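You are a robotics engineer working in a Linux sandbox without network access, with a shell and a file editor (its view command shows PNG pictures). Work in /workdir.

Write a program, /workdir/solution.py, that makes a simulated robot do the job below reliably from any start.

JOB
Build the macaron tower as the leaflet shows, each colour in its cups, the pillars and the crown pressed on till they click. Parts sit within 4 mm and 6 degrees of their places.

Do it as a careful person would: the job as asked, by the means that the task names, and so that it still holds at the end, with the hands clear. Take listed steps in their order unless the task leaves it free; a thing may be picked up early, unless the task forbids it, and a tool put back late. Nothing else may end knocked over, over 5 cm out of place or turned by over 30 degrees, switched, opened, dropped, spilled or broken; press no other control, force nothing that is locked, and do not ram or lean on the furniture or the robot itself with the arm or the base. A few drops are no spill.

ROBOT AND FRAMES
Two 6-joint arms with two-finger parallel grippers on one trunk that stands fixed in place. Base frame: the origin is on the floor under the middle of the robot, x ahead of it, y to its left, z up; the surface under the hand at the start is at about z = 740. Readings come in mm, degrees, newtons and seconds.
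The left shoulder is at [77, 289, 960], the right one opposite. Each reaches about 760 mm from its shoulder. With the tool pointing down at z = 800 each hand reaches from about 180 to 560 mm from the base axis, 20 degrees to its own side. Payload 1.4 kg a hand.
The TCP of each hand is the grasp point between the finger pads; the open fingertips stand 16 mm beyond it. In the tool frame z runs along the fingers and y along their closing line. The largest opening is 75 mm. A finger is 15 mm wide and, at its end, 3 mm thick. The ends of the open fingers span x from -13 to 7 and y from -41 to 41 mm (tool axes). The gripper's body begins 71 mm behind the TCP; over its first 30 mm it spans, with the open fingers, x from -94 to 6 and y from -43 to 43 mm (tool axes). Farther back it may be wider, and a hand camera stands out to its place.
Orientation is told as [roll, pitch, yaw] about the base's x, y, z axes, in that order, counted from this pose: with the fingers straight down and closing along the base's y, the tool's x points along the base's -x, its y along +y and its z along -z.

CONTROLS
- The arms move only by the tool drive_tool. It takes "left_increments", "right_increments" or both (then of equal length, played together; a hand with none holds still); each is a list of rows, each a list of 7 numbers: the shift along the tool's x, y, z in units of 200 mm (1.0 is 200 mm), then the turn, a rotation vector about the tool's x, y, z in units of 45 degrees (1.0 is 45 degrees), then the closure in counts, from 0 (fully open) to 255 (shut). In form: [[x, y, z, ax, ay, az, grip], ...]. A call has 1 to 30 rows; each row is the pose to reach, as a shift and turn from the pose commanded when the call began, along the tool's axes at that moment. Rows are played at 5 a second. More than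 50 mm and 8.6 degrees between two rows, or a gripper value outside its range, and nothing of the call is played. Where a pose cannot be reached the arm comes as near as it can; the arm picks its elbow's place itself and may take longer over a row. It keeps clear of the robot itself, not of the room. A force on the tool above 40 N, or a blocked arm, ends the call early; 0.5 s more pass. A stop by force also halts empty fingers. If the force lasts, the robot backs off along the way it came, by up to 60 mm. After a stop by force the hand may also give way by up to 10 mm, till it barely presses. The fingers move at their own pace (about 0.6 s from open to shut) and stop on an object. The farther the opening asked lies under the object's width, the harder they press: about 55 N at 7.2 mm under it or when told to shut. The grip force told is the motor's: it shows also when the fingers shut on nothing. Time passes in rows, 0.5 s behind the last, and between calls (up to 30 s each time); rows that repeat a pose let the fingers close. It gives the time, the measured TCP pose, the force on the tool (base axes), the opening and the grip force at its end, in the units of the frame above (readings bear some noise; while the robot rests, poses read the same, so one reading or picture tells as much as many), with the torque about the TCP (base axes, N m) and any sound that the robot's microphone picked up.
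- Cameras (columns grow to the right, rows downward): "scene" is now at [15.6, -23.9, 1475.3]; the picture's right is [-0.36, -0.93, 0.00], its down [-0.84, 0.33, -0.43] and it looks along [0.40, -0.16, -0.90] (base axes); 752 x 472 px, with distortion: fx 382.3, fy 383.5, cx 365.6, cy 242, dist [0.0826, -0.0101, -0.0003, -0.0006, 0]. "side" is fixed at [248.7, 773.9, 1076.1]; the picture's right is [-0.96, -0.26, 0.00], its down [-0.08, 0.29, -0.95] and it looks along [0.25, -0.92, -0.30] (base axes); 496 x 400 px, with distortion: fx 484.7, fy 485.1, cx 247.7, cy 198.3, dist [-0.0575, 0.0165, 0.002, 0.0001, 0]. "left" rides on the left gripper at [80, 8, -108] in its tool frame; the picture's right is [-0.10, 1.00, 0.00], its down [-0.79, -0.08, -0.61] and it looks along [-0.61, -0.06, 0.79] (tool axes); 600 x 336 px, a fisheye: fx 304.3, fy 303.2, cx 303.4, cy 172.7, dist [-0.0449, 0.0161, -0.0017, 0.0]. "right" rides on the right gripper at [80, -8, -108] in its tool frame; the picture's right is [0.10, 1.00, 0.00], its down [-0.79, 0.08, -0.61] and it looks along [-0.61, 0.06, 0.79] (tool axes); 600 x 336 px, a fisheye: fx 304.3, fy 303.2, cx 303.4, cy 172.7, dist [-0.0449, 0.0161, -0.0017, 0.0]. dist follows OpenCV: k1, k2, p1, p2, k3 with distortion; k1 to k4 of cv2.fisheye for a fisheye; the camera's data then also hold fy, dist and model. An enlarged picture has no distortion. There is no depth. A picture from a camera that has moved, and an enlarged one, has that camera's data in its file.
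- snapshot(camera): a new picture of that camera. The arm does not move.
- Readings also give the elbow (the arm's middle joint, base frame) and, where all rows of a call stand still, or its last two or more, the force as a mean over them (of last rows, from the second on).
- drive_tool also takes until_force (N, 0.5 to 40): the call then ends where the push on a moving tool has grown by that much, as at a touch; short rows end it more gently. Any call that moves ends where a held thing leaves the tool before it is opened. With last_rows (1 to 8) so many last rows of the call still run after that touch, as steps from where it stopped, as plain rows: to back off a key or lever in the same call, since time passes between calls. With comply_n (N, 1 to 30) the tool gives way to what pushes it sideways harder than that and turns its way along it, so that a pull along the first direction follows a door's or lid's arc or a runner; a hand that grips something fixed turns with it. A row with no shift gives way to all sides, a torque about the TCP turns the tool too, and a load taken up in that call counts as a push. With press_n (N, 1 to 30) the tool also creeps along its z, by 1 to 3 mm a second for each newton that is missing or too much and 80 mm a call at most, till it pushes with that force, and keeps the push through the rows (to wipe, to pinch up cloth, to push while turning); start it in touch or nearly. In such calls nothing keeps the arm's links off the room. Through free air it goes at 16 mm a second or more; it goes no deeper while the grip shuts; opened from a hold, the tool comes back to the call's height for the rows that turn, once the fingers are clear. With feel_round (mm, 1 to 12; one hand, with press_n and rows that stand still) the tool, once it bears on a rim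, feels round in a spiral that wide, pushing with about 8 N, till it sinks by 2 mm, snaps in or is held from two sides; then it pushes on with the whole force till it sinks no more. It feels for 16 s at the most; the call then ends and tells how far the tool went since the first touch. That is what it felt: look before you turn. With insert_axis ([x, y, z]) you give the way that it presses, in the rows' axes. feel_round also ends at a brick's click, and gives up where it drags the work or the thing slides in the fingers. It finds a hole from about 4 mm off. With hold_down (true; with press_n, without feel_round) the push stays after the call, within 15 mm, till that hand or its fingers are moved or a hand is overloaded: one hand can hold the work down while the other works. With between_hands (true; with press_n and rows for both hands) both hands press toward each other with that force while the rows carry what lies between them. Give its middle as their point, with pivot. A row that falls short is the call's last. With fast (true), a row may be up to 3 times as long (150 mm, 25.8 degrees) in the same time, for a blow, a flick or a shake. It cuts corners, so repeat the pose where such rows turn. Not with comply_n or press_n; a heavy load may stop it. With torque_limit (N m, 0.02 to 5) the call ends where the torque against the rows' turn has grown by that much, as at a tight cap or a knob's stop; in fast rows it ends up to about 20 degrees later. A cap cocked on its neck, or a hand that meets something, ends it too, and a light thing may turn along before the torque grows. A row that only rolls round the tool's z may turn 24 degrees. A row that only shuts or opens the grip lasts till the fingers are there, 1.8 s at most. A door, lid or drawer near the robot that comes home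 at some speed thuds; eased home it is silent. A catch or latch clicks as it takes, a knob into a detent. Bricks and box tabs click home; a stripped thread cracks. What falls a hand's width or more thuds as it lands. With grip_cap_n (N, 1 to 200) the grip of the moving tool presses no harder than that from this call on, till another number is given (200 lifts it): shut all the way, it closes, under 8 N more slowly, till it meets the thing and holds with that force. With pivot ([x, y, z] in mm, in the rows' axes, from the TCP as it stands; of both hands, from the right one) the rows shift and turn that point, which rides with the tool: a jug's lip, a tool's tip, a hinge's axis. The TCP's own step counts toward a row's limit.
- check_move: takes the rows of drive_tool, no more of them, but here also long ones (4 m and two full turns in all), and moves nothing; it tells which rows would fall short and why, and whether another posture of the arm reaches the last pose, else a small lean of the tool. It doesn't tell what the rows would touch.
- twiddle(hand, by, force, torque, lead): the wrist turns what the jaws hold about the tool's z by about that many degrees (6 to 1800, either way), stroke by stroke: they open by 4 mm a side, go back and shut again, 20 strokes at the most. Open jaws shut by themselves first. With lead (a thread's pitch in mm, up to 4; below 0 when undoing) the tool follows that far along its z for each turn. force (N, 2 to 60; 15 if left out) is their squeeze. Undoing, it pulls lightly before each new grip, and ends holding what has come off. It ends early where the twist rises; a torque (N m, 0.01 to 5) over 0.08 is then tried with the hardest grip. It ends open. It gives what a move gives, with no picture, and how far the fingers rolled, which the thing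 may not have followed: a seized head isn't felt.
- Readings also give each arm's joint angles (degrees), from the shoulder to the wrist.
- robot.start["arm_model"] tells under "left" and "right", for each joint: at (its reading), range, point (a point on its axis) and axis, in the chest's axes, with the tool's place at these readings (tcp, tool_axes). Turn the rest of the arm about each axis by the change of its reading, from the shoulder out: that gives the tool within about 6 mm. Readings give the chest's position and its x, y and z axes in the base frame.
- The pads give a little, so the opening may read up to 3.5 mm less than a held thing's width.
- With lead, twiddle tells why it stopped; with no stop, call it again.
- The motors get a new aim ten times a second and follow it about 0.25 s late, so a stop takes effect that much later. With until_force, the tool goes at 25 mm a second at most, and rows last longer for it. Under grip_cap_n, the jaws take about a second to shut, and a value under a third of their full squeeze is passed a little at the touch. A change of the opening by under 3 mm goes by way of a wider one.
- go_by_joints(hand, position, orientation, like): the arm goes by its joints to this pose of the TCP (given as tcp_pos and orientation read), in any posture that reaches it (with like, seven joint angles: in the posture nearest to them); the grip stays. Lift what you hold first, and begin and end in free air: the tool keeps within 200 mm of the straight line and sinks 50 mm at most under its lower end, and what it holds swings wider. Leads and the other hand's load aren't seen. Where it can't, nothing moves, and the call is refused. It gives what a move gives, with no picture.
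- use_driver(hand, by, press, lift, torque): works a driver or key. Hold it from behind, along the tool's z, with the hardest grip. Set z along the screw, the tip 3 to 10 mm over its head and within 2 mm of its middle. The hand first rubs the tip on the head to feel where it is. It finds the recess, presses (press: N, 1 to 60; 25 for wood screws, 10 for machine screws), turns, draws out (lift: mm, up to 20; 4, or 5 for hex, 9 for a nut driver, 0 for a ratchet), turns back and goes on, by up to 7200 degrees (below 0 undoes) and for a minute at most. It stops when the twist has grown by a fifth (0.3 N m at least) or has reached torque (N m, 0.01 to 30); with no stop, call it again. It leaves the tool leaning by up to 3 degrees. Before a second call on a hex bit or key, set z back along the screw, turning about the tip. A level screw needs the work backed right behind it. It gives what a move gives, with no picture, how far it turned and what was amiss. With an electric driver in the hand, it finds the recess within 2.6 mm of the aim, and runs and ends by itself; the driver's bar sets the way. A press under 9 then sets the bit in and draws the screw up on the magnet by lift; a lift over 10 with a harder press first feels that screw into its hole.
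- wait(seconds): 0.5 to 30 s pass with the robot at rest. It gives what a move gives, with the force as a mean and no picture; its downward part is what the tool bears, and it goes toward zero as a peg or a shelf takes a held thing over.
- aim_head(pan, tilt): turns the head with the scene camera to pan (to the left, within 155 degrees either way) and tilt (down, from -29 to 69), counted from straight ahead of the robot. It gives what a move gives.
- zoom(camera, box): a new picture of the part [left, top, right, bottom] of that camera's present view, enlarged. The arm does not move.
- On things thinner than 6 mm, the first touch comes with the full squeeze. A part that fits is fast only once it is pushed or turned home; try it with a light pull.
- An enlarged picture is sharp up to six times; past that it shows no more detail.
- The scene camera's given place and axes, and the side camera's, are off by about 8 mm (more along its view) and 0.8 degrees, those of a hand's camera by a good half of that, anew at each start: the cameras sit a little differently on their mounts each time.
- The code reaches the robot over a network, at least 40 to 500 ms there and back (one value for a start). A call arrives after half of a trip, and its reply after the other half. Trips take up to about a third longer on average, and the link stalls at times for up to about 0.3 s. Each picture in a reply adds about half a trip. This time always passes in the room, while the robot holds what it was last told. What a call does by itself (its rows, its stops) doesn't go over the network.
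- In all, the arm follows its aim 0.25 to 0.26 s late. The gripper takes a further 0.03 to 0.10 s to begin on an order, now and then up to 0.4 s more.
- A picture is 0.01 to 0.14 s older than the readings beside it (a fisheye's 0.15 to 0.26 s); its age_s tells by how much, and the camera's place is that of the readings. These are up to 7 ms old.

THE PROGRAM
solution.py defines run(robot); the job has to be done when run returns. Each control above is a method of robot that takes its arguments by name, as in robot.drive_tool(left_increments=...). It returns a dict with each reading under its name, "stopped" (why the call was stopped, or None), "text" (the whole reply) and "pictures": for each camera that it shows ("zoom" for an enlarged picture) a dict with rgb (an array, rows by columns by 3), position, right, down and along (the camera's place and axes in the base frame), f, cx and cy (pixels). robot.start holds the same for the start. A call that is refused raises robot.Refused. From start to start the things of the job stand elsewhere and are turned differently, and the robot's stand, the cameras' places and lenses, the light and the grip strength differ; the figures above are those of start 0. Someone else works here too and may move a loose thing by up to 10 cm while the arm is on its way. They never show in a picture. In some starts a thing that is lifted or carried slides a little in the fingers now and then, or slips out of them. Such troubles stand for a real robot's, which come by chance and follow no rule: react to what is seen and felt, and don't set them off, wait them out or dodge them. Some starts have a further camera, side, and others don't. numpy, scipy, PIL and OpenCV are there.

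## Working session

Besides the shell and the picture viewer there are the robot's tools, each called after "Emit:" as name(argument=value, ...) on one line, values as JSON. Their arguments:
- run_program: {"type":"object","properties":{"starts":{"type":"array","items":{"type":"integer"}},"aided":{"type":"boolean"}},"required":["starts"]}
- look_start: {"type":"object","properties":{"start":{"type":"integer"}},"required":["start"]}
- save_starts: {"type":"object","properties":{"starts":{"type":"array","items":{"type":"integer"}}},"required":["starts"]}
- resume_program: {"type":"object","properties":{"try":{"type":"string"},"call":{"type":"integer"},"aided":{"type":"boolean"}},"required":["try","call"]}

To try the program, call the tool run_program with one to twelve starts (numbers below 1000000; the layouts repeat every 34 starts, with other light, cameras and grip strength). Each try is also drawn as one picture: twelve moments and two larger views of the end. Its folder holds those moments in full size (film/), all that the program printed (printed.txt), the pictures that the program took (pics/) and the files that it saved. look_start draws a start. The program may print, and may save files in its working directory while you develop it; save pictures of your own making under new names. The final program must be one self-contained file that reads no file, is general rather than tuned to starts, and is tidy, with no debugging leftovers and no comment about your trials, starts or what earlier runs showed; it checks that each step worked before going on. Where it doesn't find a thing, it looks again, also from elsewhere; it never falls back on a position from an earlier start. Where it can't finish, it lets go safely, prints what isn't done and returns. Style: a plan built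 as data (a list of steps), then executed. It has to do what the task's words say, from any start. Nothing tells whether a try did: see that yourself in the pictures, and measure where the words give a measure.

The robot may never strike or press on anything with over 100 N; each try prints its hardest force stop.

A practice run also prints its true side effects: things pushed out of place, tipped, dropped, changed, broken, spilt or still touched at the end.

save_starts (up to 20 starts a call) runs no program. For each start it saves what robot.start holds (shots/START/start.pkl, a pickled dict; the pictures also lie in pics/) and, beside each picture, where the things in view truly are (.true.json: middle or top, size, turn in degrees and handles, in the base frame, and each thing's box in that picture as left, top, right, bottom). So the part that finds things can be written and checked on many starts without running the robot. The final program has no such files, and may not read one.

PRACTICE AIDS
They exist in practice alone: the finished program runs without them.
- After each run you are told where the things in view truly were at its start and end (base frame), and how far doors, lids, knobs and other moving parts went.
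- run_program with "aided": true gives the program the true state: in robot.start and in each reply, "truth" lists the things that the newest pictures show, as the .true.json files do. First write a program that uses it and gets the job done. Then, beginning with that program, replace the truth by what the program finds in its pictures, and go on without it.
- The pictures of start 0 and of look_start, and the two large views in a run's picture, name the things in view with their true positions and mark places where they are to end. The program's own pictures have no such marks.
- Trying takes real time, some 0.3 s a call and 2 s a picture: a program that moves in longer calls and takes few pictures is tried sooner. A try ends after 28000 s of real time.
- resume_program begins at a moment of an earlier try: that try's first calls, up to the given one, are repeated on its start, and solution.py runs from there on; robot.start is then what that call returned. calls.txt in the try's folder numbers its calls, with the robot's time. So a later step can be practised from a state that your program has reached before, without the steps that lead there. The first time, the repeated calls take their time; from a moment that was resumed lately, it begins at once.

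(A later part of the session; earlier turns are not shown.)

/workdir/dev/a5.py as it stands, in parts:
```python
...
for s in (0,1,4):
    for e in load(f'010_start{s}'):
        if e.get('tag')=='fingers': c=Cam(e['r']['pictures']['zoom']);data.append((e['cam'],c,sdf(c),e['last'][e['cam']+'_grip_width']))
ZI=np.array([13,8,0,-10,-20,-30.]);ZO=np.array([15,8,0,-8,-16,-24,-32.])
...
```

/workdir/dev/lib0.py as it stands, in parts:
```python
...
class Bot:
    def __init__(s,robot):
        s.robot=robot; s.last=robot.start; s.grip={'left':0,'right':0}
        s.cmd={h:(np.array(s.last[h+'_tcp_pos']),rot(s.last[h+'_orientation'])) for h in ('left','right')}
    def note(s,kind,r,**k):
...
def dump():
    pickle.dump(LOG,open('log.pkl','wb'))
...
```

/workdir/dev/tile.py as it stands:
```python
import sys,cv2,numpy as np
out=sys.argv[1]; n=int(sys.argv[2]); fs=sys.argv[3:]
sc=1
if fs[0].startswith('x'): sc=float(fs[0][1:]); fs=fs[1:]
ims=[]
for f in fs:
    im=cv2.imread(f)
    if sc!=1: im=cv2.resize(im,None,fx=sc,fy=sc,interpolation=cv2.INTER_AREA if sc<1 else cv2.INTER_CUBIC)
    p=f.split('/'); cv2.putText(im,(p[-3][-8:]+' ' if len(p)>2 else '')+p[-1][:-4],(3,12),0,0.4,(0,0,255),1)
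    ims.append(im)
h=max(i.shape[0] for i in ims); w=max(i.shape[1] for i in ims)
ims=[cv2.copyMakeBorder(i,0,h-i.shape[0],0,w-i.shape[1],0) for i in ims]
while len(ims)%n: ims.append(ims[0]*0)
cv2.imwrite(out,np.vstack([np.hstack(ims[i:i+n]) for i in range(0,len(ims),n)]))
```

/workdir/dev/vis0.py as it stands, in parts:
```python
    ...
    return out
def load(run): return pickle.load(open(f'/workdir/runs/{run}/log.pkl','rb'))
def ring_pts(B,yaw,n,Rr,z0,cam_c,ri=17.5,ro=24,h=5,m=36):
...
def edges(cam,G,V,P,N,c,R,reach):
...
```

View /workdir/dev/t.png

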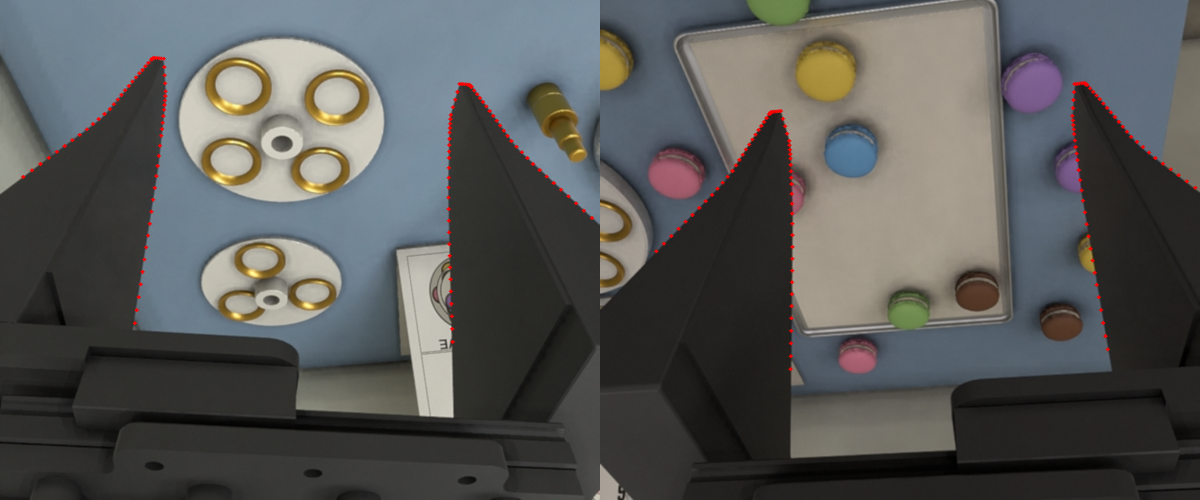

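```bash
cd /workdir; cat > dev/a6.py <<'E'
import sys;sys.path.insert(0,'dev')
from vis0 import *
import json
S={};pts=[]
def lc(x):
    x=np.log(x.astype('f8')+4);return np.stack([x[...,0]-x[...,1],x[...,2]-x[...,1]],-1)
for s in range(34):
    st=pickle.load(open(f'shots/{s}/start.pkl','rb'))
    for h in ('left','right'):
        im=st['pictures'][h]['rgb'];T=json.load(open(f'shots/{s}/pics/000_{h}.true.json'))['things'];C=lc(im);V=im.max(-1)
        fing=np.median(im[250:275,140:190].reshape(-1,3),0)
        tb=(C[...,1]-C[...,0]>.2)&(C[...,1]-C[...,0]<.65)&(V>60);tab=np.median(im[tb],0)
        add=lambda n,c:S.setdefault(n,[]).append(np.r_[lc(c),lc(c)-lc(tab),c.max(),c.max()/tab.max()])
        add('finger',fing);add('table',tab)
        for t in T:
            if 'box' not in t: continue
            l,u,r,b=t['box'];x,y=(l+r)//2,(u+b)//2+(b-u)//8
            if not(8<x<592 and 8<y<328) or r-l<26: continue
            if 'macaron' in t['name'] and (y<110 or x<90 or x>510): add(t['name'][:6],np.median(im[y-3:y+4,x-3:x+4].reshape(-1,3),0))
            if t['name']=='tower base' and l>0 and u>0:
                p=im[u:b,l:r].reshape(-1,3);c=lc(p);g=c[:,1]<-.7;w=(abs(c[:,1]+.1)<.2)&(p.max(-1)>100)&(c[:,0]>-.1)
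                if g.sum()>50: add('gold',np.median(p[g],0));add('white',np.median(p[w],0))
for n,v in S.items(): v=np.array(v);print(n.ljust(7),len(v),np.median(v,0),'lo',np.percentile(v,2,0),'hi',np.percentile(v,98,0))
for e in load('010_start1')+load('010_start4')+load('010_start0'):
    if e.get('tag')=='fingers' and e['cam']=='left':
        im=e['r']['pictures']['zoom']['rgb'];C=lc(cv2.GaussianBlur(im,(0,0),2));m=(C[...,0]<-.55);print('blue',m.sum(),np.median(C[m],0),np.median(im[m],0))
E
python3 dev/a6.py
```

```text
finger  68 [ 0.01 -0.07  0.16 -0.16 41.5   0.34] lo [-0.06 -0.13  0.13 -0.27 32.68  0.27] hi [ 0.1   0.01  0.38 -0.13 55.66  0.42]
table   68 [ -0.16   0.1    0.     0.   124.     1.  ] lo [ -0.31   0.06   0.     0.   104.68   1.  ] hi [ -0.12   0.17   0.     0.   149.33   1.  ]
gold    54 [  0.25  -0.83   0.4   -0.93 111.     0.89] lo [ 0.16 -0.94  0.35 -1.04 85.06  0.73] hi [  0.31  -0.75   0.62  -0.84 154.1    1.04]
white   54 [  0.03  -0.08   0.17  -0.18 169.     1.38] lo [ -0.03  -0.14   0.16  -0.28 145.06   1.14] hi [  0.08  -0.02   0.39  -0.16 204.64   1.52]
pink d  46 [  0.5    0.12   0.65   0.03 175.     1.46] lo [  0.45   0.07   0.63  -0.07 150.4    1.2 ] hi [  0.58   0.18   0.87   0.05 211.1    1.59]
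brown   30 [ 0.34 -0.32  0.5  -0.41 91.5   0.76] lo [ 0.29 -0.42  0.48 -0.51 73.96  0.63] hi [  0.42  -0.23   0.71  -0.37 115.36   0.85]
purple  63 [  0.25   0.37   0.39   0.28 139.     1.16] lo [  0.19   0.27   0.37   0.17 107.     0.85] hi [  0.34   0.43   0.62   0.3  177.     1.33]
yellow  54 [  0.14  -0.84   0.29  -0.94 182.5    1.5 ] lo [  0.1   -0.94   0.27  -1.04 145.12   1.18] hi [  0.22  -0.77   0.49  -0.9  227.4    1.63]
green   31 [ -0.22  -0.57  -0.08  -0.65 148.     1.23] lo [-0.29 -0.61 -0.1  -0.76 98.6   0.86] hi [ -0.16  -0.49   0.12  -0.63 167.8    1.33]
blue 0 [nan nan] [nan nan nan]
blue 0 [nan nan] [nan nan nan]
blue 0 [nan nan] [nan nan nan]
numpy/_core/fromnumeric.py:3860: RuntimeWarning: Mean of empty slice.
  return _methods._mean(a, axis=axis, dtype=dtype,
numpy/_core/_methods.py:136: RuntimeWarning: invalid value encountered in divide
  ret = um.true_divide(
```

```bash
cd /workdir; python3 dev/tile.py dev/t.png 6 x0.42 $(for s in $(seq 0 33); do echo shots/$s/pics/000_left.png; done); python3 - <<'E'
import sys;sys.path.insert(0,'dev')
from vis0 import *
def lc(x):
    x=np.log(x.astype('f8')+4);return np.stack([x[...,0]-x[...,1],x[...,2]-x[...,1]],-1)
for e in load('010_start1'):
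    if e.get('tag')=='fingers' and e['cam']=='left':
        im=e['r']['pictures']['zoom']['rgb']
        for n,(x,y) in dict(blue=(250,255),blueside=(250,228),tray=(330,300),table=(520,200),table2=(30,330),rim=(405,250)).items(): c=np.median(im[y-2:y+3,x-2:x+3].reshape(-1,3),0);print(n,c,lc(c))
E
```

```text
blue [ 83. 121. 152.] [-0.36  0.22]
blueside [57. 73. 88.] [-0.23  0.18]
tray [166. 157. 142.] [ 0.05 -0.1 ]
table [ 97. 110. 124.] [-0.12  0.12]
table2 [105.  87.  64.] [ 0.18 -0.29]
rim [83. 86. 90.] [-0.03  0.04]
```

View /workdir/dev/t.png

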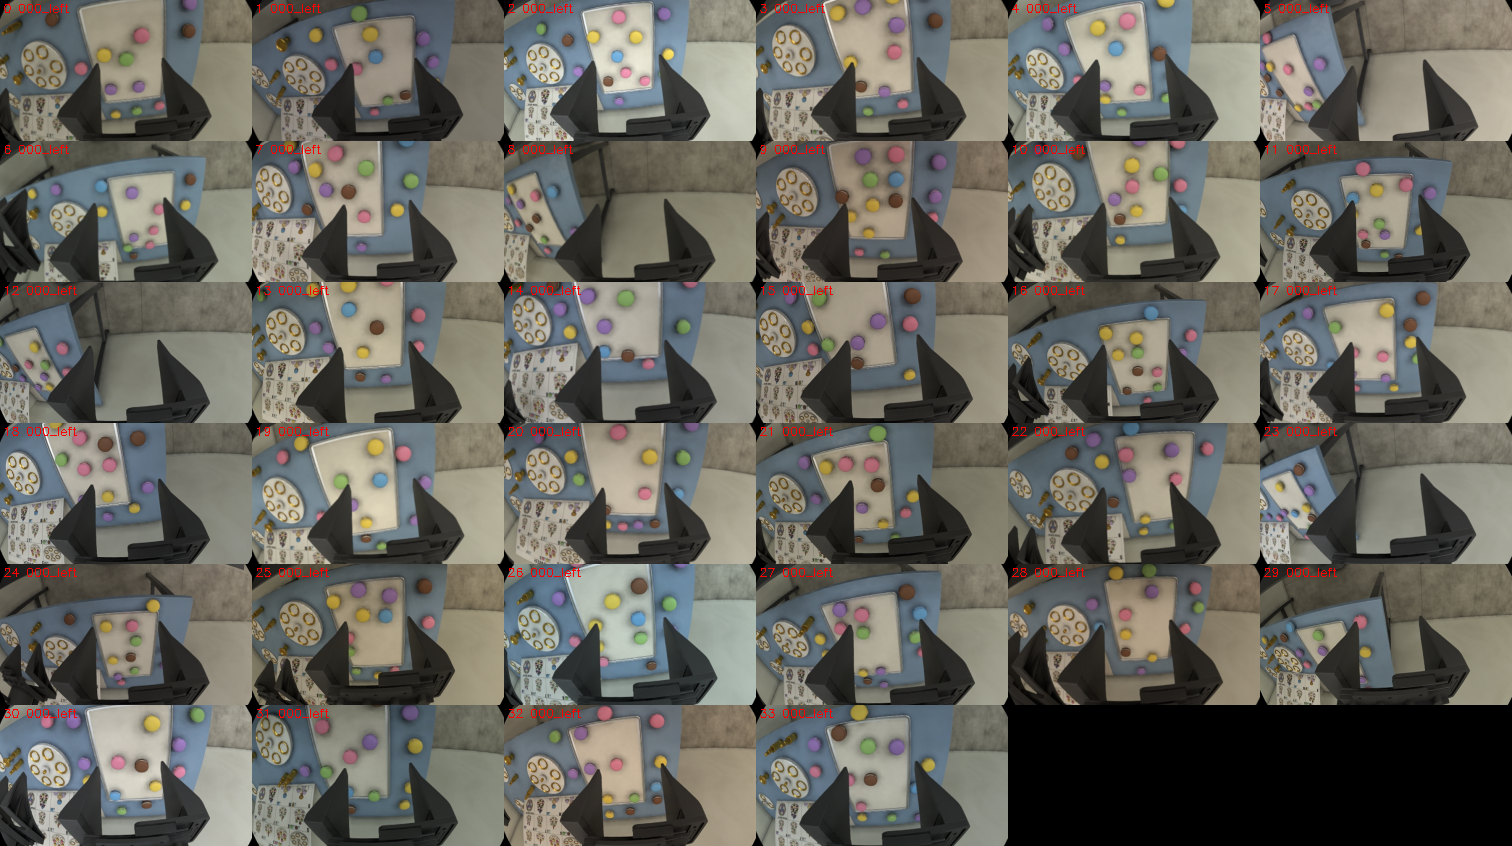

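```bash
cd /workdir; mkdir -p src; cat > src/10_head.py <<'E'
"""Builds the macaron tower that the leaflet shows.

Each hand camera is calibrated against its own fingers, and each arm against the tower's base. Things are
found by colour and then located by fitting their outlines. The right hand builds; whatever lies beyond its
easy reach is first brought nearer. Lengths are in mm and angles in degrees.
"""
import itertools
from dataclasses import dataclass, field

import cv2
import numpy as np
from scipy.ndimage import distance_transform_edt, map_coordinates
from scipy.optimize import least_squares
from scipy.spatial.transform import Rotation

# ---------------------------------------------------------------------------------------------- the job

# The leaflet's steps. A cup's angle is counted round the tower, as in the leaflet's view from above.
PLAN = [
    ("fill", "pink", "base", 0), ("fill", "yellow", "base", 60), ("fill", "pink", "base", 120),
    ("fill", "yellow", "base", 180), ("fill", "pink", "base", 240), ("fill", "yellow", "base", 300),
    ("press", "long pillar", "base"),
    ("stack", "large tier", "long pillar"),
    ("fill", "green", "large tier", 45), ("fill", "brown", "large tier", 135),
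    ("fill", "green", "large tier", 225), ("fill", "brown", "large tier", 315),
    ("press", "short pillar", "large tier"),
    ("stack", "small tier", "short pillar"),
    ("fill", "purple", "small tier", 30), ("fill", "purple", "small tier", 150),
    ("fill", "purple", "small tier", 270),
    ("press", "crown", "small tier"),
    ("fill", "blue", "crown", 0),
]

TABLE = 740.0
UP = np.array([0.0, 0.0, 1.0])


@dataclass(frozen=True)
class Shape:
    """A round part. Its origin is the middle of its underside; a solid is a list of (radius, height)."""
    colour: str
    solids: tuple
    cups: tuple = ()
    cup_circle: float = 0.0
    floor: float = 0.0

    @property
    def radius(self):
        return max(r for solid in self.solids for r, _ in solid)

    @property
    def height(self):
        return max(z for solid in self.solids for _, z in solid)


def cylinder(radius, low, high, bevel=0.7):
    return (radius, low), (radius, high - bevel), (radius - bevel, high)


def pillar(body):
    return Shape("gold", (cylinder(13, 0, body), cylinder(8, body, body + 22, 1.2),
                          cylinder(6, body + 22, body + 36, 1.2)))


CUP_INNER, CUP_LIP, CUP_OUTER, CUP_HEIGHT = 17.3, 22.5, 23.7, 5.0
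MACARON = ((11, 0.2), (16, 1.8), (19, 4.3), (20.3, 8), (20.3, 18), (19, 21.7), (16, 24.2), (11, 25.6), (3, 26))
FLAVOURS = ("pink", "yellow", "green", "brown", "purple", "blue")
SHAPES = {
    "base": Shape("white", (cylinder(99, 0, 18, 2), cylinder(15.5, 18, 30), cylinder(6, 30, 44, 1.2)),
                  (0, 60, 120, 180, 240, 300), 67.0, 18.0),
    "large tier": Shape("white", (cylinder(80, 0, 4), cylinder(15, 4, 22)), (45, 135, 225, 315), 52.0, 4.0),
    "small tier": Shape("white", (cylinder(70, 0, 4), cylinder(15, 4, 22)), (30, 150, 270), 42.0, 4.0),
    "long pillar": pillar(50),
    "short pillar": pillar(36),
    "crown": Shape("gold", (cylinder(13, 0, 28), ((15, 28), (24, 33), (24, 38))), (0,), 0.0, 33.0),
    **{flavour: Shape(flavour, (MACARON,)) for flavour in FLAVOURS},
}


class Trouble(Exception):
    """A step did not come off."""


E
cat > src/20_geom.py <<'E'
# ---------------------------------------------------------------------------------------------- geometry

def turn(vector):
    """The rotation matrix of a rotation vector."""
    return Rotation.from_rotvec(vector, degrees=True).as_matrix()


def turn_of(matrix):
    return Rotation.from_matrix(matrix).as_rotvec(degrees=True)


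def about_x(angle):
    c, s = np.cos(np.radians(angle)), np.sin(np.radians(angle))
    return np.array([[1, 0, 0], [0, c, -s], [0, s, c]])


def about_y(angle):
    c, s = np.cos(np.radians(angle)), np.sin(np.radians(angle))
    return np.array([[c, 0, s], [0, 1, 0], [-s, 0, c]])


def about_z(angle):
    c, s = np.cos(np.radians(angle)), np.sin(np.radians(angle))
    return np.array([[c, -s, 0], [s, c, 0], [0, 0, 1]])


def unit(vectors):
    return vectors / (np.linalg.norm(vectors, axis=-1, keepdims=True) + 1e-12)


def heading(vector):
    return np.degrees(np.arctan2(vector[1], vector[0]))


def toward(angle):
    return about_z(angle)[:, 0]


def wrap(angle, period=360):
    return (angle + period / 2) % period - period / 2


def flat_distance(a, b):
    return float(np.hypot(a[0] - b[0], a[1] - b[1]))


def circle(count):
    angles = np.linspace(0, 2 * np.pi, count, endpoint=False)
    return np.stack([np.cos(angles), np.sin(angles), 0 * angles], -1)


class Pose:
    """A place p and axes R (as columns)."""

    def __init__(self, p, R=None):
        self.p = np.array(p, float)
        self.R = np.eye(3) if R is None else R

    def __matmul__(self, other):
        return Pose(self.at(other.p), self.R @ other.R)

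    def at(self, points):
        return np.asarray(points, float) @ self.R.T + self.p

    def local(self, points):
        return (np.asarray(points, float) - self.p) @ self.R

    def inverse(self):
        return Pose(-self.p @ self.R, self.R.T)

    def shifted(self, shift):
        return Pose(self.p + shift, self.R)

    def nudged(self, change):
        return Pose(self.p + change[:3], turn(change[3:6]) @ self.R)

    def change_to(self, other):
        return np.r_[other.p - self.p, turn_of(other.R @ self.R.T)]

    @property
    def yaw(self):
        return heading(self.R[:, 0])

    @property
    def tilt(self):
        return np.degrees(np.arccos(np.clip(self.R[2, 2], -1, 1)))


# ---------------------------------------------------------------------------------------------- the arms' joints

TOOL_DOWN = np.diag([-1.0, 1.0, -1.0])
SIDE = {"left": -1, "right": 1}
SHOULDER = {"left": np.array([60.0, 300.0, 960.0]), "right": np.array([60.0, -300.0, 960.0])}
UPPER_ARM, FOREARM, WRIST = 264.0, np.array([245.0, 0.0, 60.0]), 74.0
WRIST_TO_TCP = np.array([44.0, 0.0, 166.3])
JOINT_RANGE = np.array([[-148, 173], [-88, 118], [2, 175], [-88, 88], [2, 178], [-118, 118]])


def tool_axes(bearing, pitch, roll=0.0):
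    """The fingers point down, are swung out by pitch toward the bearing, and rolled about their own length."""
    return about_z(bearing) @ about_y(-pitch) @ about_z(roll) @ TOOL_DOWN


def chain(hand, q):
    """The tool's pose and the places of shoulder, elbow, forearm's end and wrist at the joint angles q."""
    side = SIDE[hand]
    plane = about_z(side * q[0])
    shoulder = SHOULDER[hand] + 20 * plane[:, 0]
    elbow = shoulder + UPPER_ARM * (plane @ about_y(q[1]))[:, 2]
    knuckle = elbow + plane @ about_y(q[1] + q[2] - 90) @ FOREARM
    axes = plane @ about_y(q[1] + q[2] + q[3] - 180)
    wrist = knuckle - WRIST * axes[:, 2]
    tool = axes @ about_x(-side * (q[4] - 90)) @ about_z(-side * q[5]) @ TOOL_DOWN
    return Pose(wrist + tool @ WRIST_TO_TCP, tool), (shoulder, elbow, knuckle, wrist), axes


def forward(hand, q):
    return chain(hand, q)[0]


def inverse(hand, pose):
    """The joint angles for a pose, elbow up; None where it is too far."""
    side = SIDE[hand]
    wrist = pose.at(-WRIST_TO_TCP) - SHOULDER[hand]
    bearing = heading(wrist)
    m = about_z(-bearing) @ pose.R @ TOOL_DOWN
    pitch = np.arctan2(m[0, 2], m[2, 2])
    swing, spin = np.degrees([np.arcsin(-m[1, 2]), np.arctan2(m[1, 0], m[1, 1])])
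    out, up = np.hypot(wrist[0], wrist[1]) - 20 + WRIST * np.sin(pitch), wrist[2] + WRIST * np.cos(pitch)
    span, fore = np.hypot(out, up), np.linalg.norm(FOREARM)
    if not 60 < span < UPPER_ARM + fore:
        return None
    lift = np.arctan2(out, up) - np.arccos((UPPER_ARM ** 2 + span ** 2 - fore ** 2) / (2 * UPPER_ARM * span))
    bend = (np.pi - np.arccos((UPPER_ARM ** 2 + fore ** 2 - span ** 2) / (2 * UPPER_ARM * fore))
            + np.arctan2(FOREARM[2], FOREARM[0]))
    lift, bend, pitch = np.degrees([lift, bend, pitch])
    return np.array([side * bearing, lift, bend, pitch + 180 - lift - bend, 90 - side * swing, -side * spin])


def gravity_arms(hand, q):
    """How hard the arm's weight turns each joint; about 1 at full stretch."""
    tool, (shoulder, elbow, knuckle, wrist), axes = chain(hand, q)
    pitch_axis = axes[:, 1]
    grip = tool.at([-44, 0, -110])
    masses = [(1.4, (shoulder + elbow) / 2), (1.2, (elbow + knuckle) / 2), (0.7, (knuckle + wrist) / 2), (0.8, grip)]

    def torque(point, axis, beyond):
        return sum(mass * np.cross(place - point, -UP) @ axis for mass, place in masses[beyond:])

    return np.array([0, torque(shoulder, pitch_axis, 0) / 1500, torque(elbow, pitch_axis, 1) / 650,
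                     torque(knuckle, pitch_axis, 2) / 130, torque(wrist, -SIDE[hand] * axes[:, 0], 3) / 45, 0])


E
cat > src/30_view.py <<'E'
# ---------------------------------------------------------------------------------------------- pictures

# Tints as (log red/green, log blue/green), with the table's own tint as the point of reference.
TINT = {name: np.array(tint) for name, tint in {
    "table": (-0.15, 0.10), "white": (0.03, -0.08), "gold": (0.25, -0.83), "pink": (0.50, 0.12),
    "yellow": (0.14, -0.84), "green": (-0.22, -0.56), "brown": (0.35, -0.31), "purple": (0.25, 0.37),
    "blue": (-0.42, 0.21)}.items()}


def finger_outline(opening):
    """The two fingers' outlines as the hand camera sees them, in tool axes."""
    one = np.array([(7, 16.0, -32), (7, 12.7, -24), (7, 9.3, -16), (7, 6.8, -8), (7, 5.5, 0), (7, 4.15, 8),
                    (7, 2.85, 15), (7, 2.4, 16), (7, 0, 16), (-2.5, 0, 16), (-6.2, 0, 13), (-10.9, 0, 8),
                    (-17.7, 0, 0), (-24.7, 0, -10), (-30.9, 0, -20), (-37.3, 0, -30)]) + [0, opening / 2, 0]
    return one, one * [1, -1, 1]


def tints(rgb):
    logs = np.log(rgb.astype(float) + 4)
    return np.stack([logs[..., 0] - logs[..., 1], logs[..., 2] - logs[..., 1]], -1)


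class View:
    """A hand camera's picture, with the camera's calibrated pose."""

    def __init__(self, picture, tool, mount, opening, cast=0.0):
        self.tool, self.camera, self.opening = tool, tool @ mount, opening
        self.focal = np.array([picture["f"], picture.get("fy", picture["f"])])
        self.centre = np.array([picture["cx"], picture["cy"]])
        self.bend = picture["dist"] if picture.get("model") == "fisheye" else None
        self.rgb = cv2.GaussianBlur(picture["rgb"].astype(np.float32), (0, 0), 0.8)
        self.value = self.rgb.max(-1)
        self.tint = tints(self.rgb) - cast
        self.shape = self.value.shape
        self.likenesses = {}

    def fisheye_gain(self, angle):
        return 1 + sum(k * angle ** (2 * i + 2) for i, k in enumerate(self.bend))

    def project(self, points, camera=None):
        local = (camera or self.camera).local(points)
        if self.bend is None:
            return local[..., :2] / np.maximum(local[..., 2:], 1.0) * self.focal + self.centre
        off = np.hypot(local[..., 0], local[..., 1]) + 1e-9
        angle = np.minimum(np.arctan2(off, local[..., 2]), 1.6)
        return local[..., :2] * (angle * self.fisheye_gain(angle) / off)[..., None] * self.focal + self.centre

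    def rays(self, pixels):
        xy = (np.asarray(pixels, float) - self.centre) / self.focal
        if self.bend is None:
            return unit(np.concatenate([xy, np.ones_like(xy[..., :1])], -1)) @ self.camera.R.T
        angle = bent = np.linalg.norm(xy, axis=-1, keepdims=True) + 1e-9
        for _ in range(5):
            angle = bent / self.fisheye_gain(angle)
        return np.concatenate([xy * np.sin(angle) / bent, np.cos(angle)], -1) @ self.camera.R.T

    def on_level(self, pixels, z):
        rays = self.rays(pixels)
        return self.camera.p + rays * (z - self.camera.p[2]) / np.minimum(rays[..., 2:], -1e-3)

    def scale(self, point):
        """Pixels for each mm at a point."""
        across = unit(np.cross(point - self.camera.p, self.camera.R[:, 1]))
        return float(np.linalg.norm(self.project(point + across) - self.project(point)))

    def sample(self, image, pixels, outside=0.0):
        return map_coordinates(image, [pixels[..., 1], pixels[..., 0]], order=1, cval=outside, output=float)

    def likeness(self, colour):
        """For each pixel: 1 where it has that colour, 0 on white or on the table, less on other colours."""
        if colour not in self.likenesses:
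            if colour == "white":
                self.likenesses[colour] = np.minimum(self.value / np.percentile(self.value, 90), 1.2) * 1.5
            else:
                origin = TINT["table" if colour == "blue" else "white"]
                span = np.linalg.norm(TINT[colour] - origin)
                way = (TINT[colour] - origin) / span
                offset = self.tint - origin
                aside = np.maximum(np.abs(offset @ [way[1], -way[0]]) - 0.2 * span, 0)
                self.likenesses[colour] = np.maximum(np.minimum(offset @ way, span) - aside, -0.5 * span) / span
        return self.likenesses[colour]

    def paint(self, mask, outline):
        cv2.fillPoly(mask, [np.round(np.clip(outline, -4000, 4000)).astype(np.int32)], 1)

    def hidden(self, solids=(), margin=1.5):
        """Where the hand or the given solids (clouds of points) block the view."""
        mask = np.zeros(self.shape, np.uint8)
        for side, outline in zip((1, -1), finger_outline(self.opening)):
            root = np.array([(-48, 0, -45), (-60, 0, -60), (7, 0, -60), (7, 30, -60), (7, 27, -46)])
            root = (root + [0, self.opening / 2, 0]) * [1, side, 1]
            self.paint(mask, self.project(self.tool.at(np.vstack([outline, root]))))
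        palm = [(7, y, -56) for y in np.linspace(-62, 62, 9)] + [(30, y, -100) for y in np.linspace(62, -62, 9)]
        self.paint(mask, self.project(self.tool.at(palm)))
        for cloud in solids:
            self.paint(mask, cv2.convexHull(self.project(cloud).astype(np.float32))[:, 0])
        size = int(round(margin * self.focal[0] / 160))
        mask = cv2.dilate(mask, cv2.getStructuringElement(cv2.MORPH_ELLIPSE, (2 * size + 1,) * 2))
        mask[self.value < 10] = 1
        return mask


# ---------------------------------------------------------------------------------------------- outlines

def cloud(solid, middle=(0, 0, 0)):
    ring = circle(96 if solid[0][0] > 50 else 48)
    return np.vstack([ring * radius + UP * z for radius, z in solid]) + middle


def clouds(name, pose):
    return [pose.at(cloud(solid)) for solid in SHAPES[name].solids]


def cup_places(name):
    shape = SHAPES[name]
    return [toward(angle) * shape.cup_circle + UP * shape.floor for angle in shape.cups]


def silhouette(view, pose, points, count):
    """Points along a convex solid's outline, in its own axes, and the outline's outward normals in the picture."""
    pixels = view.project(pose.at(points))
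    order = cv2.convexHull(pixels.astype(np.float32), returnPoints=False)[:, 0]
    order = np.r_[order, order[0]]
    length = np.r_[0, np.cumsum(np.linalg.norm(np.diff(pixels[order], axis=0), axis=1))]
    at = np.linspace(0, length[-1], count, endpoint=False)

    def along(values, where):
        return np.stack([np.interp(where % (length[-1] + 1e-9), length, v) for v in values[order].T], -1)

    step = length[-1] / count / 3
    tangents = unit(along(pixels, at + step) - along(pixels, at - step))
    normals = tangents[:, ::-1] * [1, -1]
    if np.sum(normals * (along(pixels, at) - pixels.mean(0))) < 0:
        normals = -normals
    return along(points, at), normals


def outline_of(view, name, pose):
    """The edges by which a part is located: points in its own axes, normals in the picture, and their colour."""
    shape = SHAPES[name]
    pieces = []
    if shape.colour == "white":
        eye = pose.local(view.camera.p)
        for middle in cup_places(name):
            pieces.append(silhouette(view, pose, cloud(cylinder(CUP_OUTER, 0, CUP_HEIGHT), middle), 36))
            ways = circle(32)
            steep = ways @ (eye - middle) - CUP_INNER > (eye - middle)[2] * (CUP_LIP - CUP_INNER) / CUP_HEIGHT
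            points = middle + np.where(steep[:, None], ways * CUP_LIP + UP * CUP_HEIGHT, ways * CUP_INNER)
            tangents = unit(view.project(pose.at(points + np.cross(UP, ways))) - view.project(pose.at(points)))
            pieces.append((points, tangents[:, ::-1] * [1, -1]))
        covers = [cloud(solid) for solid in shape.solids[1:]]
        owners = [None] * len(pieces)
    else:
        covers = [cloud(solid) for solid in shape.solids]
        pieces = [silhouette(view, pose, points, 72 if len(covers) == 1 else 48) for points in covers]
        owners = range(len(pieces))
    hulls = [cv2.convexHull(view.project(pose.at(points)).astype(np.float32)) for points in covers]
    kept = []
    for (points, normals), owner in zip(pieces, owners):
        pixels = view.project(pose.at(points))
        free = np.ones(len(points), bool)
        for index, hull in enumerate(hulls):
            if index != owner:
                free &= [cv2.pointPolygonTest(hull, (float(u), float(v)), True) < -1.5 for u, v in pixels]
        kept.append((points[free], normals[free]))
    return np.vstack([p for p, _ in kept]), np.vstack([n for _, n in kept])


def find_edges(view, colour, pixels, normals, reach, hidden):
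    """Looks along each normal for the place where the colour ends. Gives the offsets, and which can be seen
    and which were found."""
    steps = np.arange(-reach - 2.5, reach + 2.6, 0.5)
    line = pixels[:, None] + steps[:, None] * normals[:, None]
    like = view.sample(view.likeness(colour), line)
    blocked = view.sample(hidden, line, 1.0) > 0
    drop = like[:, :-6] - like[:, 6:]
    slope = like[:, 2:-4] - like[:, 4:-2]
    usable = (like[:, :-6] > 0.4) & (drop > 0.3) & ~blocked[:, :-6] & ~blocked[:, 6:]
    steps = steps[3:-3]
    best = np.argmax(np.where(usable, slope * (1 - 0.3 * (steps / steps[-1]) ** 2), -1)[:, 1:-1], axis=1) + 1
    rows = np.arange(len(best))
    before, peak, after = (slope[rows, best + k] for k in (-1, 0, 1))
    offsets = steps[best] + 0.5 * np.clip(0.5 * (before - after) / (before - 2 * peak + after - 1e-9), -1, 1)
    return offsets, ~blocked[:, blocked.shape[1] // 2], usable[rows, best]


@dataclass
class Fit:
    pose: Pose
    share: float = 0.0            # of the visible outline, the part where an edge lies
    seen: float = 0.0             # of the whole outline, the part that is visible
    information: np.ndarray = None

    @property
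    def good(self):
        return self.share > 0.6 and self.seen > 0.15


def fit_outline(view, name, guess, spread, covers=(), reach=5.0, expected=None):
    """Moves a part's outline onto the picture's edges. spread says how far its place (3) and turn (3) may lie
    from the expected pose; covers are clouds of what stands before it."""
    colour = "gold" if SHAPES[name].colour == "white" else SHAPES[name].colour
    hidden, scale, pose = view.hidden(covers), view.scale(guess.p), guess
    expected, spread = expected or guess, np.maximum(spread, 1e-3)
    noise = 0.5 + 0.25 * scale
    fit = Fit(guess)
    for span in (reach, reach, reach / 2, 1.5, 1.2):
        points, normals = outline_of(view, name, pose)
        pixels = view.project(pose.at(points))
        offsets, visible, found = find_edges(view, colour, pixels, normals, max(2.0, span * scale), hidden)
        if found.sum() < 10:
            return Fit(guess, 0.0, float(visible.mean()))
        points, normals, offsets, pixels = points[found], normals[found], offsets[found], pixels[found]
        slopes = np.stack([np.sum((view.project(pose.nudged(0.01 * way).at(points)) - pixels) * normals, 1) / 0.01
                           for way in np.eye(6)] + [np.ones(len(points))], -1)
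        prior = np.diag(1 / np.r_[spread, 0.4 if SHAPES[name].colour == "white" else 0.05] ** 2)
        pull = prior @ np.r_[pose.change_to(expected), 0]
        change = np.zeros(7)
        for width in (4, 2, 1, 1, 1):
            weights = 1 / (1 + ((offsets - slopes @ change) / (width * noise)) ** 2) / (2 * noise) ** 2
            information = slopes.T @ (slopes * weights[:, None])
            change = np.linalg.solve(information + prior, slopes.T @ (weights * offsets) + pull)
        pose = pose.nudged(change)
        on_edge = np.abs(offsets - slopes @ change) < 1.6 * noise
        information = information[:6, :6] - np.outer(information[6, :6], information[6, :6]) / (information + prior)[6, 6]
        fit = Fit(pose, on_edge.sum() / max(visible.sum(), on_edge.sum(), 1), float(visible.mean()), information)
    return fit


def nominal_mount(hand):
    side = SIDE[hand]
    along, right = unit(np.array([-0.609, 0.0605 * side, 0.791])), np.array([0.0975 * side, 0.995, 0.0])
    right = unit(right - along * (right @ along))
    return Pose([80, -8 * side, -108], np.array([right, np.cross(along, right), along]).T)


def fit_mount(view, mount):
    """The camera's true place on the hand, from where the open fingers show; and the fit's error in pixels."""
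    dark = view.value < np.mean(np.percentile(view.value, [12, 70]))
    distance = np.where(dark, 0.5 - distance_transform_edt(dark), distance_transform_edt(~dark) - 0.5)
    distance = cv2.GaussianBlur(distance, (0, 0), 0.7)
    points = np.vstack([np.linspace(a, b, 4, endpoint=False) for outline in finger_outline(view.opening)
                        for a, b in zip(outline, outline[1:])])

    def misses(change):
        return view.sample(distance, view.project(points, mount.nudged(change)), 10.0)

    grid = (np.r_[shift, 0, 0, 0] for shift in itertools.product(range(-12, 13, 3), repeat=3))
    start = min(grid, key=lambda change: np.minimum(np.abs(misses(change)), 10).sum())
    change = least_squares(lambda x: np.r_[misses(x) / 2, x[:3] / 5, x[3:] / 0.08], start,
                           loss="soft_l1", f_scale=0.5).x
    return mount.nudged(change), float(np.median(np.abs(misses(change))))


E
cat > dev/base.py <<'E'
import glob,pickle,json,sys
exec(''.join(open(f).read() for f in sorted(glob.glob('/workdir/src/*.py'))))
np.set_printoptions(precision=2,suppress=True,linewidth=200)
def load(run): return pickle.load(open(f'/workdir/runs/{run}/log.pkl','rb'))
def truth(s):
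    T={}
    for f in glob.glob(f'/workdir/shots/{s%34}/pics/*.true.json'):
        for t in json.load(open(f))['things']: T[(t['name'],tuple(t['centre']))]=t
    return [(n.replace(' display macaron','').replace('tower ',''),Pose([*c[:2],t['foot_top_z'][0]],about_z(t['yaw']))) for (n,c),t in T.items()]
def readpose(l,h): return Pose(l[h+'_tcp_pos'],Rotation.from_euler('xyz',l[h+'_orientation'],degrees=True).as_matrix()@TOOL_DOWN)
def pic(e): return list(e['r']['pictures'].values())[0]
def draw(view,items,im=None):
    im=view.rgb[...,::-1].astype('u1').copy() if im is None else im
    for n,p in items:
        P,N=outline_of(view,n,p)
        for u in view.project(p.at(P)):
            if abs(u).max()<3000: cv2.circle(im,(int(u[0]*8),int(u[1]*8)),7,(0,0,255),-1,cv2.LINE_AA,3)
    return im
E
cat > dev/a7.py <<'E'
exec(open('dev/base.py').read())
import time
def holes(view):
    m=(view.likeness('gold')>.5).astype('u1');cs,h=cv2.findContours(m,cv2.RETR_CCOMP,cv2.CHAIN_APPROX_NONE)
    return [c[:,0].astype(float) for c,hh in zip(cs,h[0]) if hh[3]>=0 and len(c)>25]
out={}
for s in (0,1,4):
    L=load(f'010_start{s}');B=dict(truth(s))['base'];M={}
    for e in L:
        if e.get('tag')=='fingers':
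            h=e['cam'];m=nominal_mount(h);v=View(pic(e),Pose([0,0,0]),m,e['last'][h+'_grip_width']);M[h],err=fit_mount(v,m);print(s,h,m.change_to(M[h]),err)
    for e in L:
        if e.get('tag') in('cal',):
            h=e['cam'];T=readpose(e['last'],h);v=View(pic(e),T,M[h],75)
            C=np.array([v.on_level(c,758).mean(0) for c in holes(v)]);W=B.at(cup_places('base'));D=np.linalg.norm(C[:,None]-W,axis=-1);j=D.argmin(1);ok=D.min(1)<38
            if ok.sum()<3: print('few');continue
            U=v.project(C[ok]);x=least_squares(lambda x:np.r_[(v.project(B.nudged(x).at(cup_places('base'))[j[ok]])-U).ravel(),x[:3]/20,x[3:]/3],np.zeros(6),loss='soft_l1').x
            t=time.time();f=fit_outline(v,'base',B.nudged(x),[30,30,30,9,9,9],reach=3)
            if s==0: print(h,'%.2f %.2f %.2fs'%(f.share,f.seen,time.time()-t),B.change_to(f.pose),np.sqrt(np.diag(np.linalg.inv(f.information))))
            if f.good: out.setdefault((s,h),[]).append((inverse(h,T),v.camera.inverse()@f.pose,f.information,v.camera,M[h],B));last=(v,f)
pickle.dump({k:[(q,(r.p,r.R),I,(c.p,c.R),(m.p,m.R),(B.p,B.R)) for q,r,I,c,m,B in o] for k,o in out.items()},open('dev/cal.pkl','wb'))
v,f=last;im=draw(v,[('base',f.pose)]);im[v.hidden()>0]//=2;cv2.imwrite('dev/t.png',cv2.resize(im,None,fx=2,fy=2))
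E
python3 dev/a7.py
```

```text
0 right [-3.06 -0.14  1.67 -0.01  0.02 -0.  ] 0.4096415452796805
0 left [ 4.87 -2.88 -0.29 -0.04  0.03  0.12] 0.477121939084139
right 0.98 0.93 0.03s [ 2.98 -9.21  2.53 -1.52  0.01 -1.73] [0.19 0.29 0.66 0.45 0.48 0.13]
right 0.97 0.84 0.02s [-5.68 -2.42  3.11 -1.82  1.11 -1.49] [0.26 0.42 0.8  0.49 0.45 0.19]
right 0.98 0.97 0.02s [-3.1  -7.84 -2.94 -2.39  1.56 -0.69] [0.16 0.53 0.73 0.31 0.31 0.14]
right 0.98 0.95 0.02s [-4.33 -4.33  1.   -2.36  1.39 -0.66] [0.19 0.2  0.44 0.36 0.36 0.12]
right 0.97 0.97 0.02s [ -1.83 -10.66   3.18  -2.63   0.95  -0.29] [0.19 0.31 0.59 0.39 0.39 0.13]
right 0.99 0.95 0.02s [-5.24 -9.88  3.74 -2.85  1.21 -0.21] [0.18 0.15 0.45 0.48 0.49 0.1 ]
right 0.97 0.91 0.02s [ -7.16 -11.61  -4.89  -2.19   1.59  -1.13] [0.51 0.18 0.71 0.35 0.34 0.16]
right 0.96 0.89 0.02s [ -0.82 -12.16   4.32  -1.8   -0.47  -1.22] [0.57 0.17 0.75 0.34 0.35 0.16]
right 0.94 0.99 0.02s [ -2.37 -10.97  -5.25  -1.58   1.59  -1.72] [0.4  0.53 0.65 0.25 0.26 0.16]
right 0.95 0.91 0.02s [ -0.23 -14.64   1.87  -1.93  -0.21  -1.1 ] [0.54 0.27 0.69 0.32 0.3  0.16]
right 0.96 0.93 0.02s [ -2.7  -16.53  -0.48  -2.1    0.68  -0.45] [0.43 0.44 0.86 0.34 0.38 0.15]
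right 0.98 0.90 0.02s [-4.05 -7.82  5.27 -2.03 -0.02 -1.1 ] [0.43 0.2  0.65 0.33 0.35 0.14]
right 0.99 0.89 0.03s [ 2.76 -4.67  1.65 -0.07 -0.16 -2.12] [0.17 0.24 0.46 0.42 0.36 0.12]
right 0.97 0.92 0.02s [ -2.8  -10.95   1.1   -2.17   0.97  -1.01] [0.29 0.21 0.63 0.44 0.41 0.14]
right 0.96 0.84 0.03s [ -6.68 -14.14  -3.48  -2.47   1.33  -1.11] [0.57 0.19 0.74 0.35 0.39 0.17]
right 0.98 0.80 0.02s [-1.79 -8.52  1.47 -2.26  0.97 -0.62] [0.2  0.33 0.76 0.53 0.46 0.16]
left 0.22 1.00 0.02s [-5.89 32.35 28.68 30.37 -5.77  8.01] [0.71 2.04 2.   0.3  0.47 0.42]
left 0.96 1.00 0.02s [ -1.75 -20.66  18.    -3.9   -1.1    0.92] [0.39 0.52 0.63 0.29 0.28 0.17]
left 0.23 1.00 0.02s [ 4.71  8.22  9.19 24.15 -9.58 16.04] [1.24 2.19 1.73 0.31 0.38 0.46]
few
few
left 0.96 0.96 0.02s [ -7.05 -22.9   17.57  -4.13  -0.95   0.78] [0.48 0.31 0.55 0.28 0.27 0.16]
left 0.27 0.94 0.02s [-3.82 27.96 24.63 25.43 -6.12  8.73] [0.73 2.68 2.15 0.29 0.42 0.49]
left 0.98 0.86 0.02s [  1.55 -15.3   17.81  -3.3   -1.07   0.99] [0.22 0.65 0.56 0.29 0.24 0.18]
left 0.23 1.00 0.02s [ 4.02 32.71 27.64 25.21 -4.66  6.11] [0.65 2.75 2.12 0.3  0.44 0.51]
left 0.25 1.00 0.02s [-0.69 17.22 14.04 25.19 -8.32 13.88] [1.19 2.6  2.12 0.3  0.42 0.49]
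left 0.98 0.88 0.03s [ -3.88 -17.53  18.68  -3.61  -0.61   0.9 ] [0.4  0.82 0.67 0.27 0.27 0.2 ]
left 0.98 1.00 0.02s [ -6.35 -26.35  18.4   -4.37  -0.84   0.78] [0.58 0.32 0.7  0.31 0.31 0.17]
left 0.97 0.91 0.02s [  4.04 -18.49  18.42  -3.52  -1.22   0.91] [0.21 0.85 0.74 0.29 0.29 0.2 ]
left 0.97 0.97 0.02s [ -0.65 -15.65  19.93  -3.65  -1.08   1.03] [0.15 0.57 0.47 0.24 0.22 0.16]
left 0.98 1.00 0.02s [-11.65 -22.75  16.4   -4.09  -0.03   0.89] [0.58 0.46 0.66 0.27 0.26 0.17]
left 0.97 0.97 0.02s [ -6.8  -23.23  19.45  -4.17  -0.86   0.69] [0.42 0.35 0.53 0.27 0.27 0.16]
1 right [ 0.49 -0.51 -6.02 -0.    0.06  0.01] 0.4255664236486316
1 left [ 6.39 -4.09 -2.66 -0.04  0.11  0.19] 0.5760093574531537
4 right [ 1.71  1.09 -3.3   0.1   0.03 -0.02] 0.662960291828002
4 left [-3.82  4.6   3.82  0.18  0.18 -0.17] 0.5153400003720474
```

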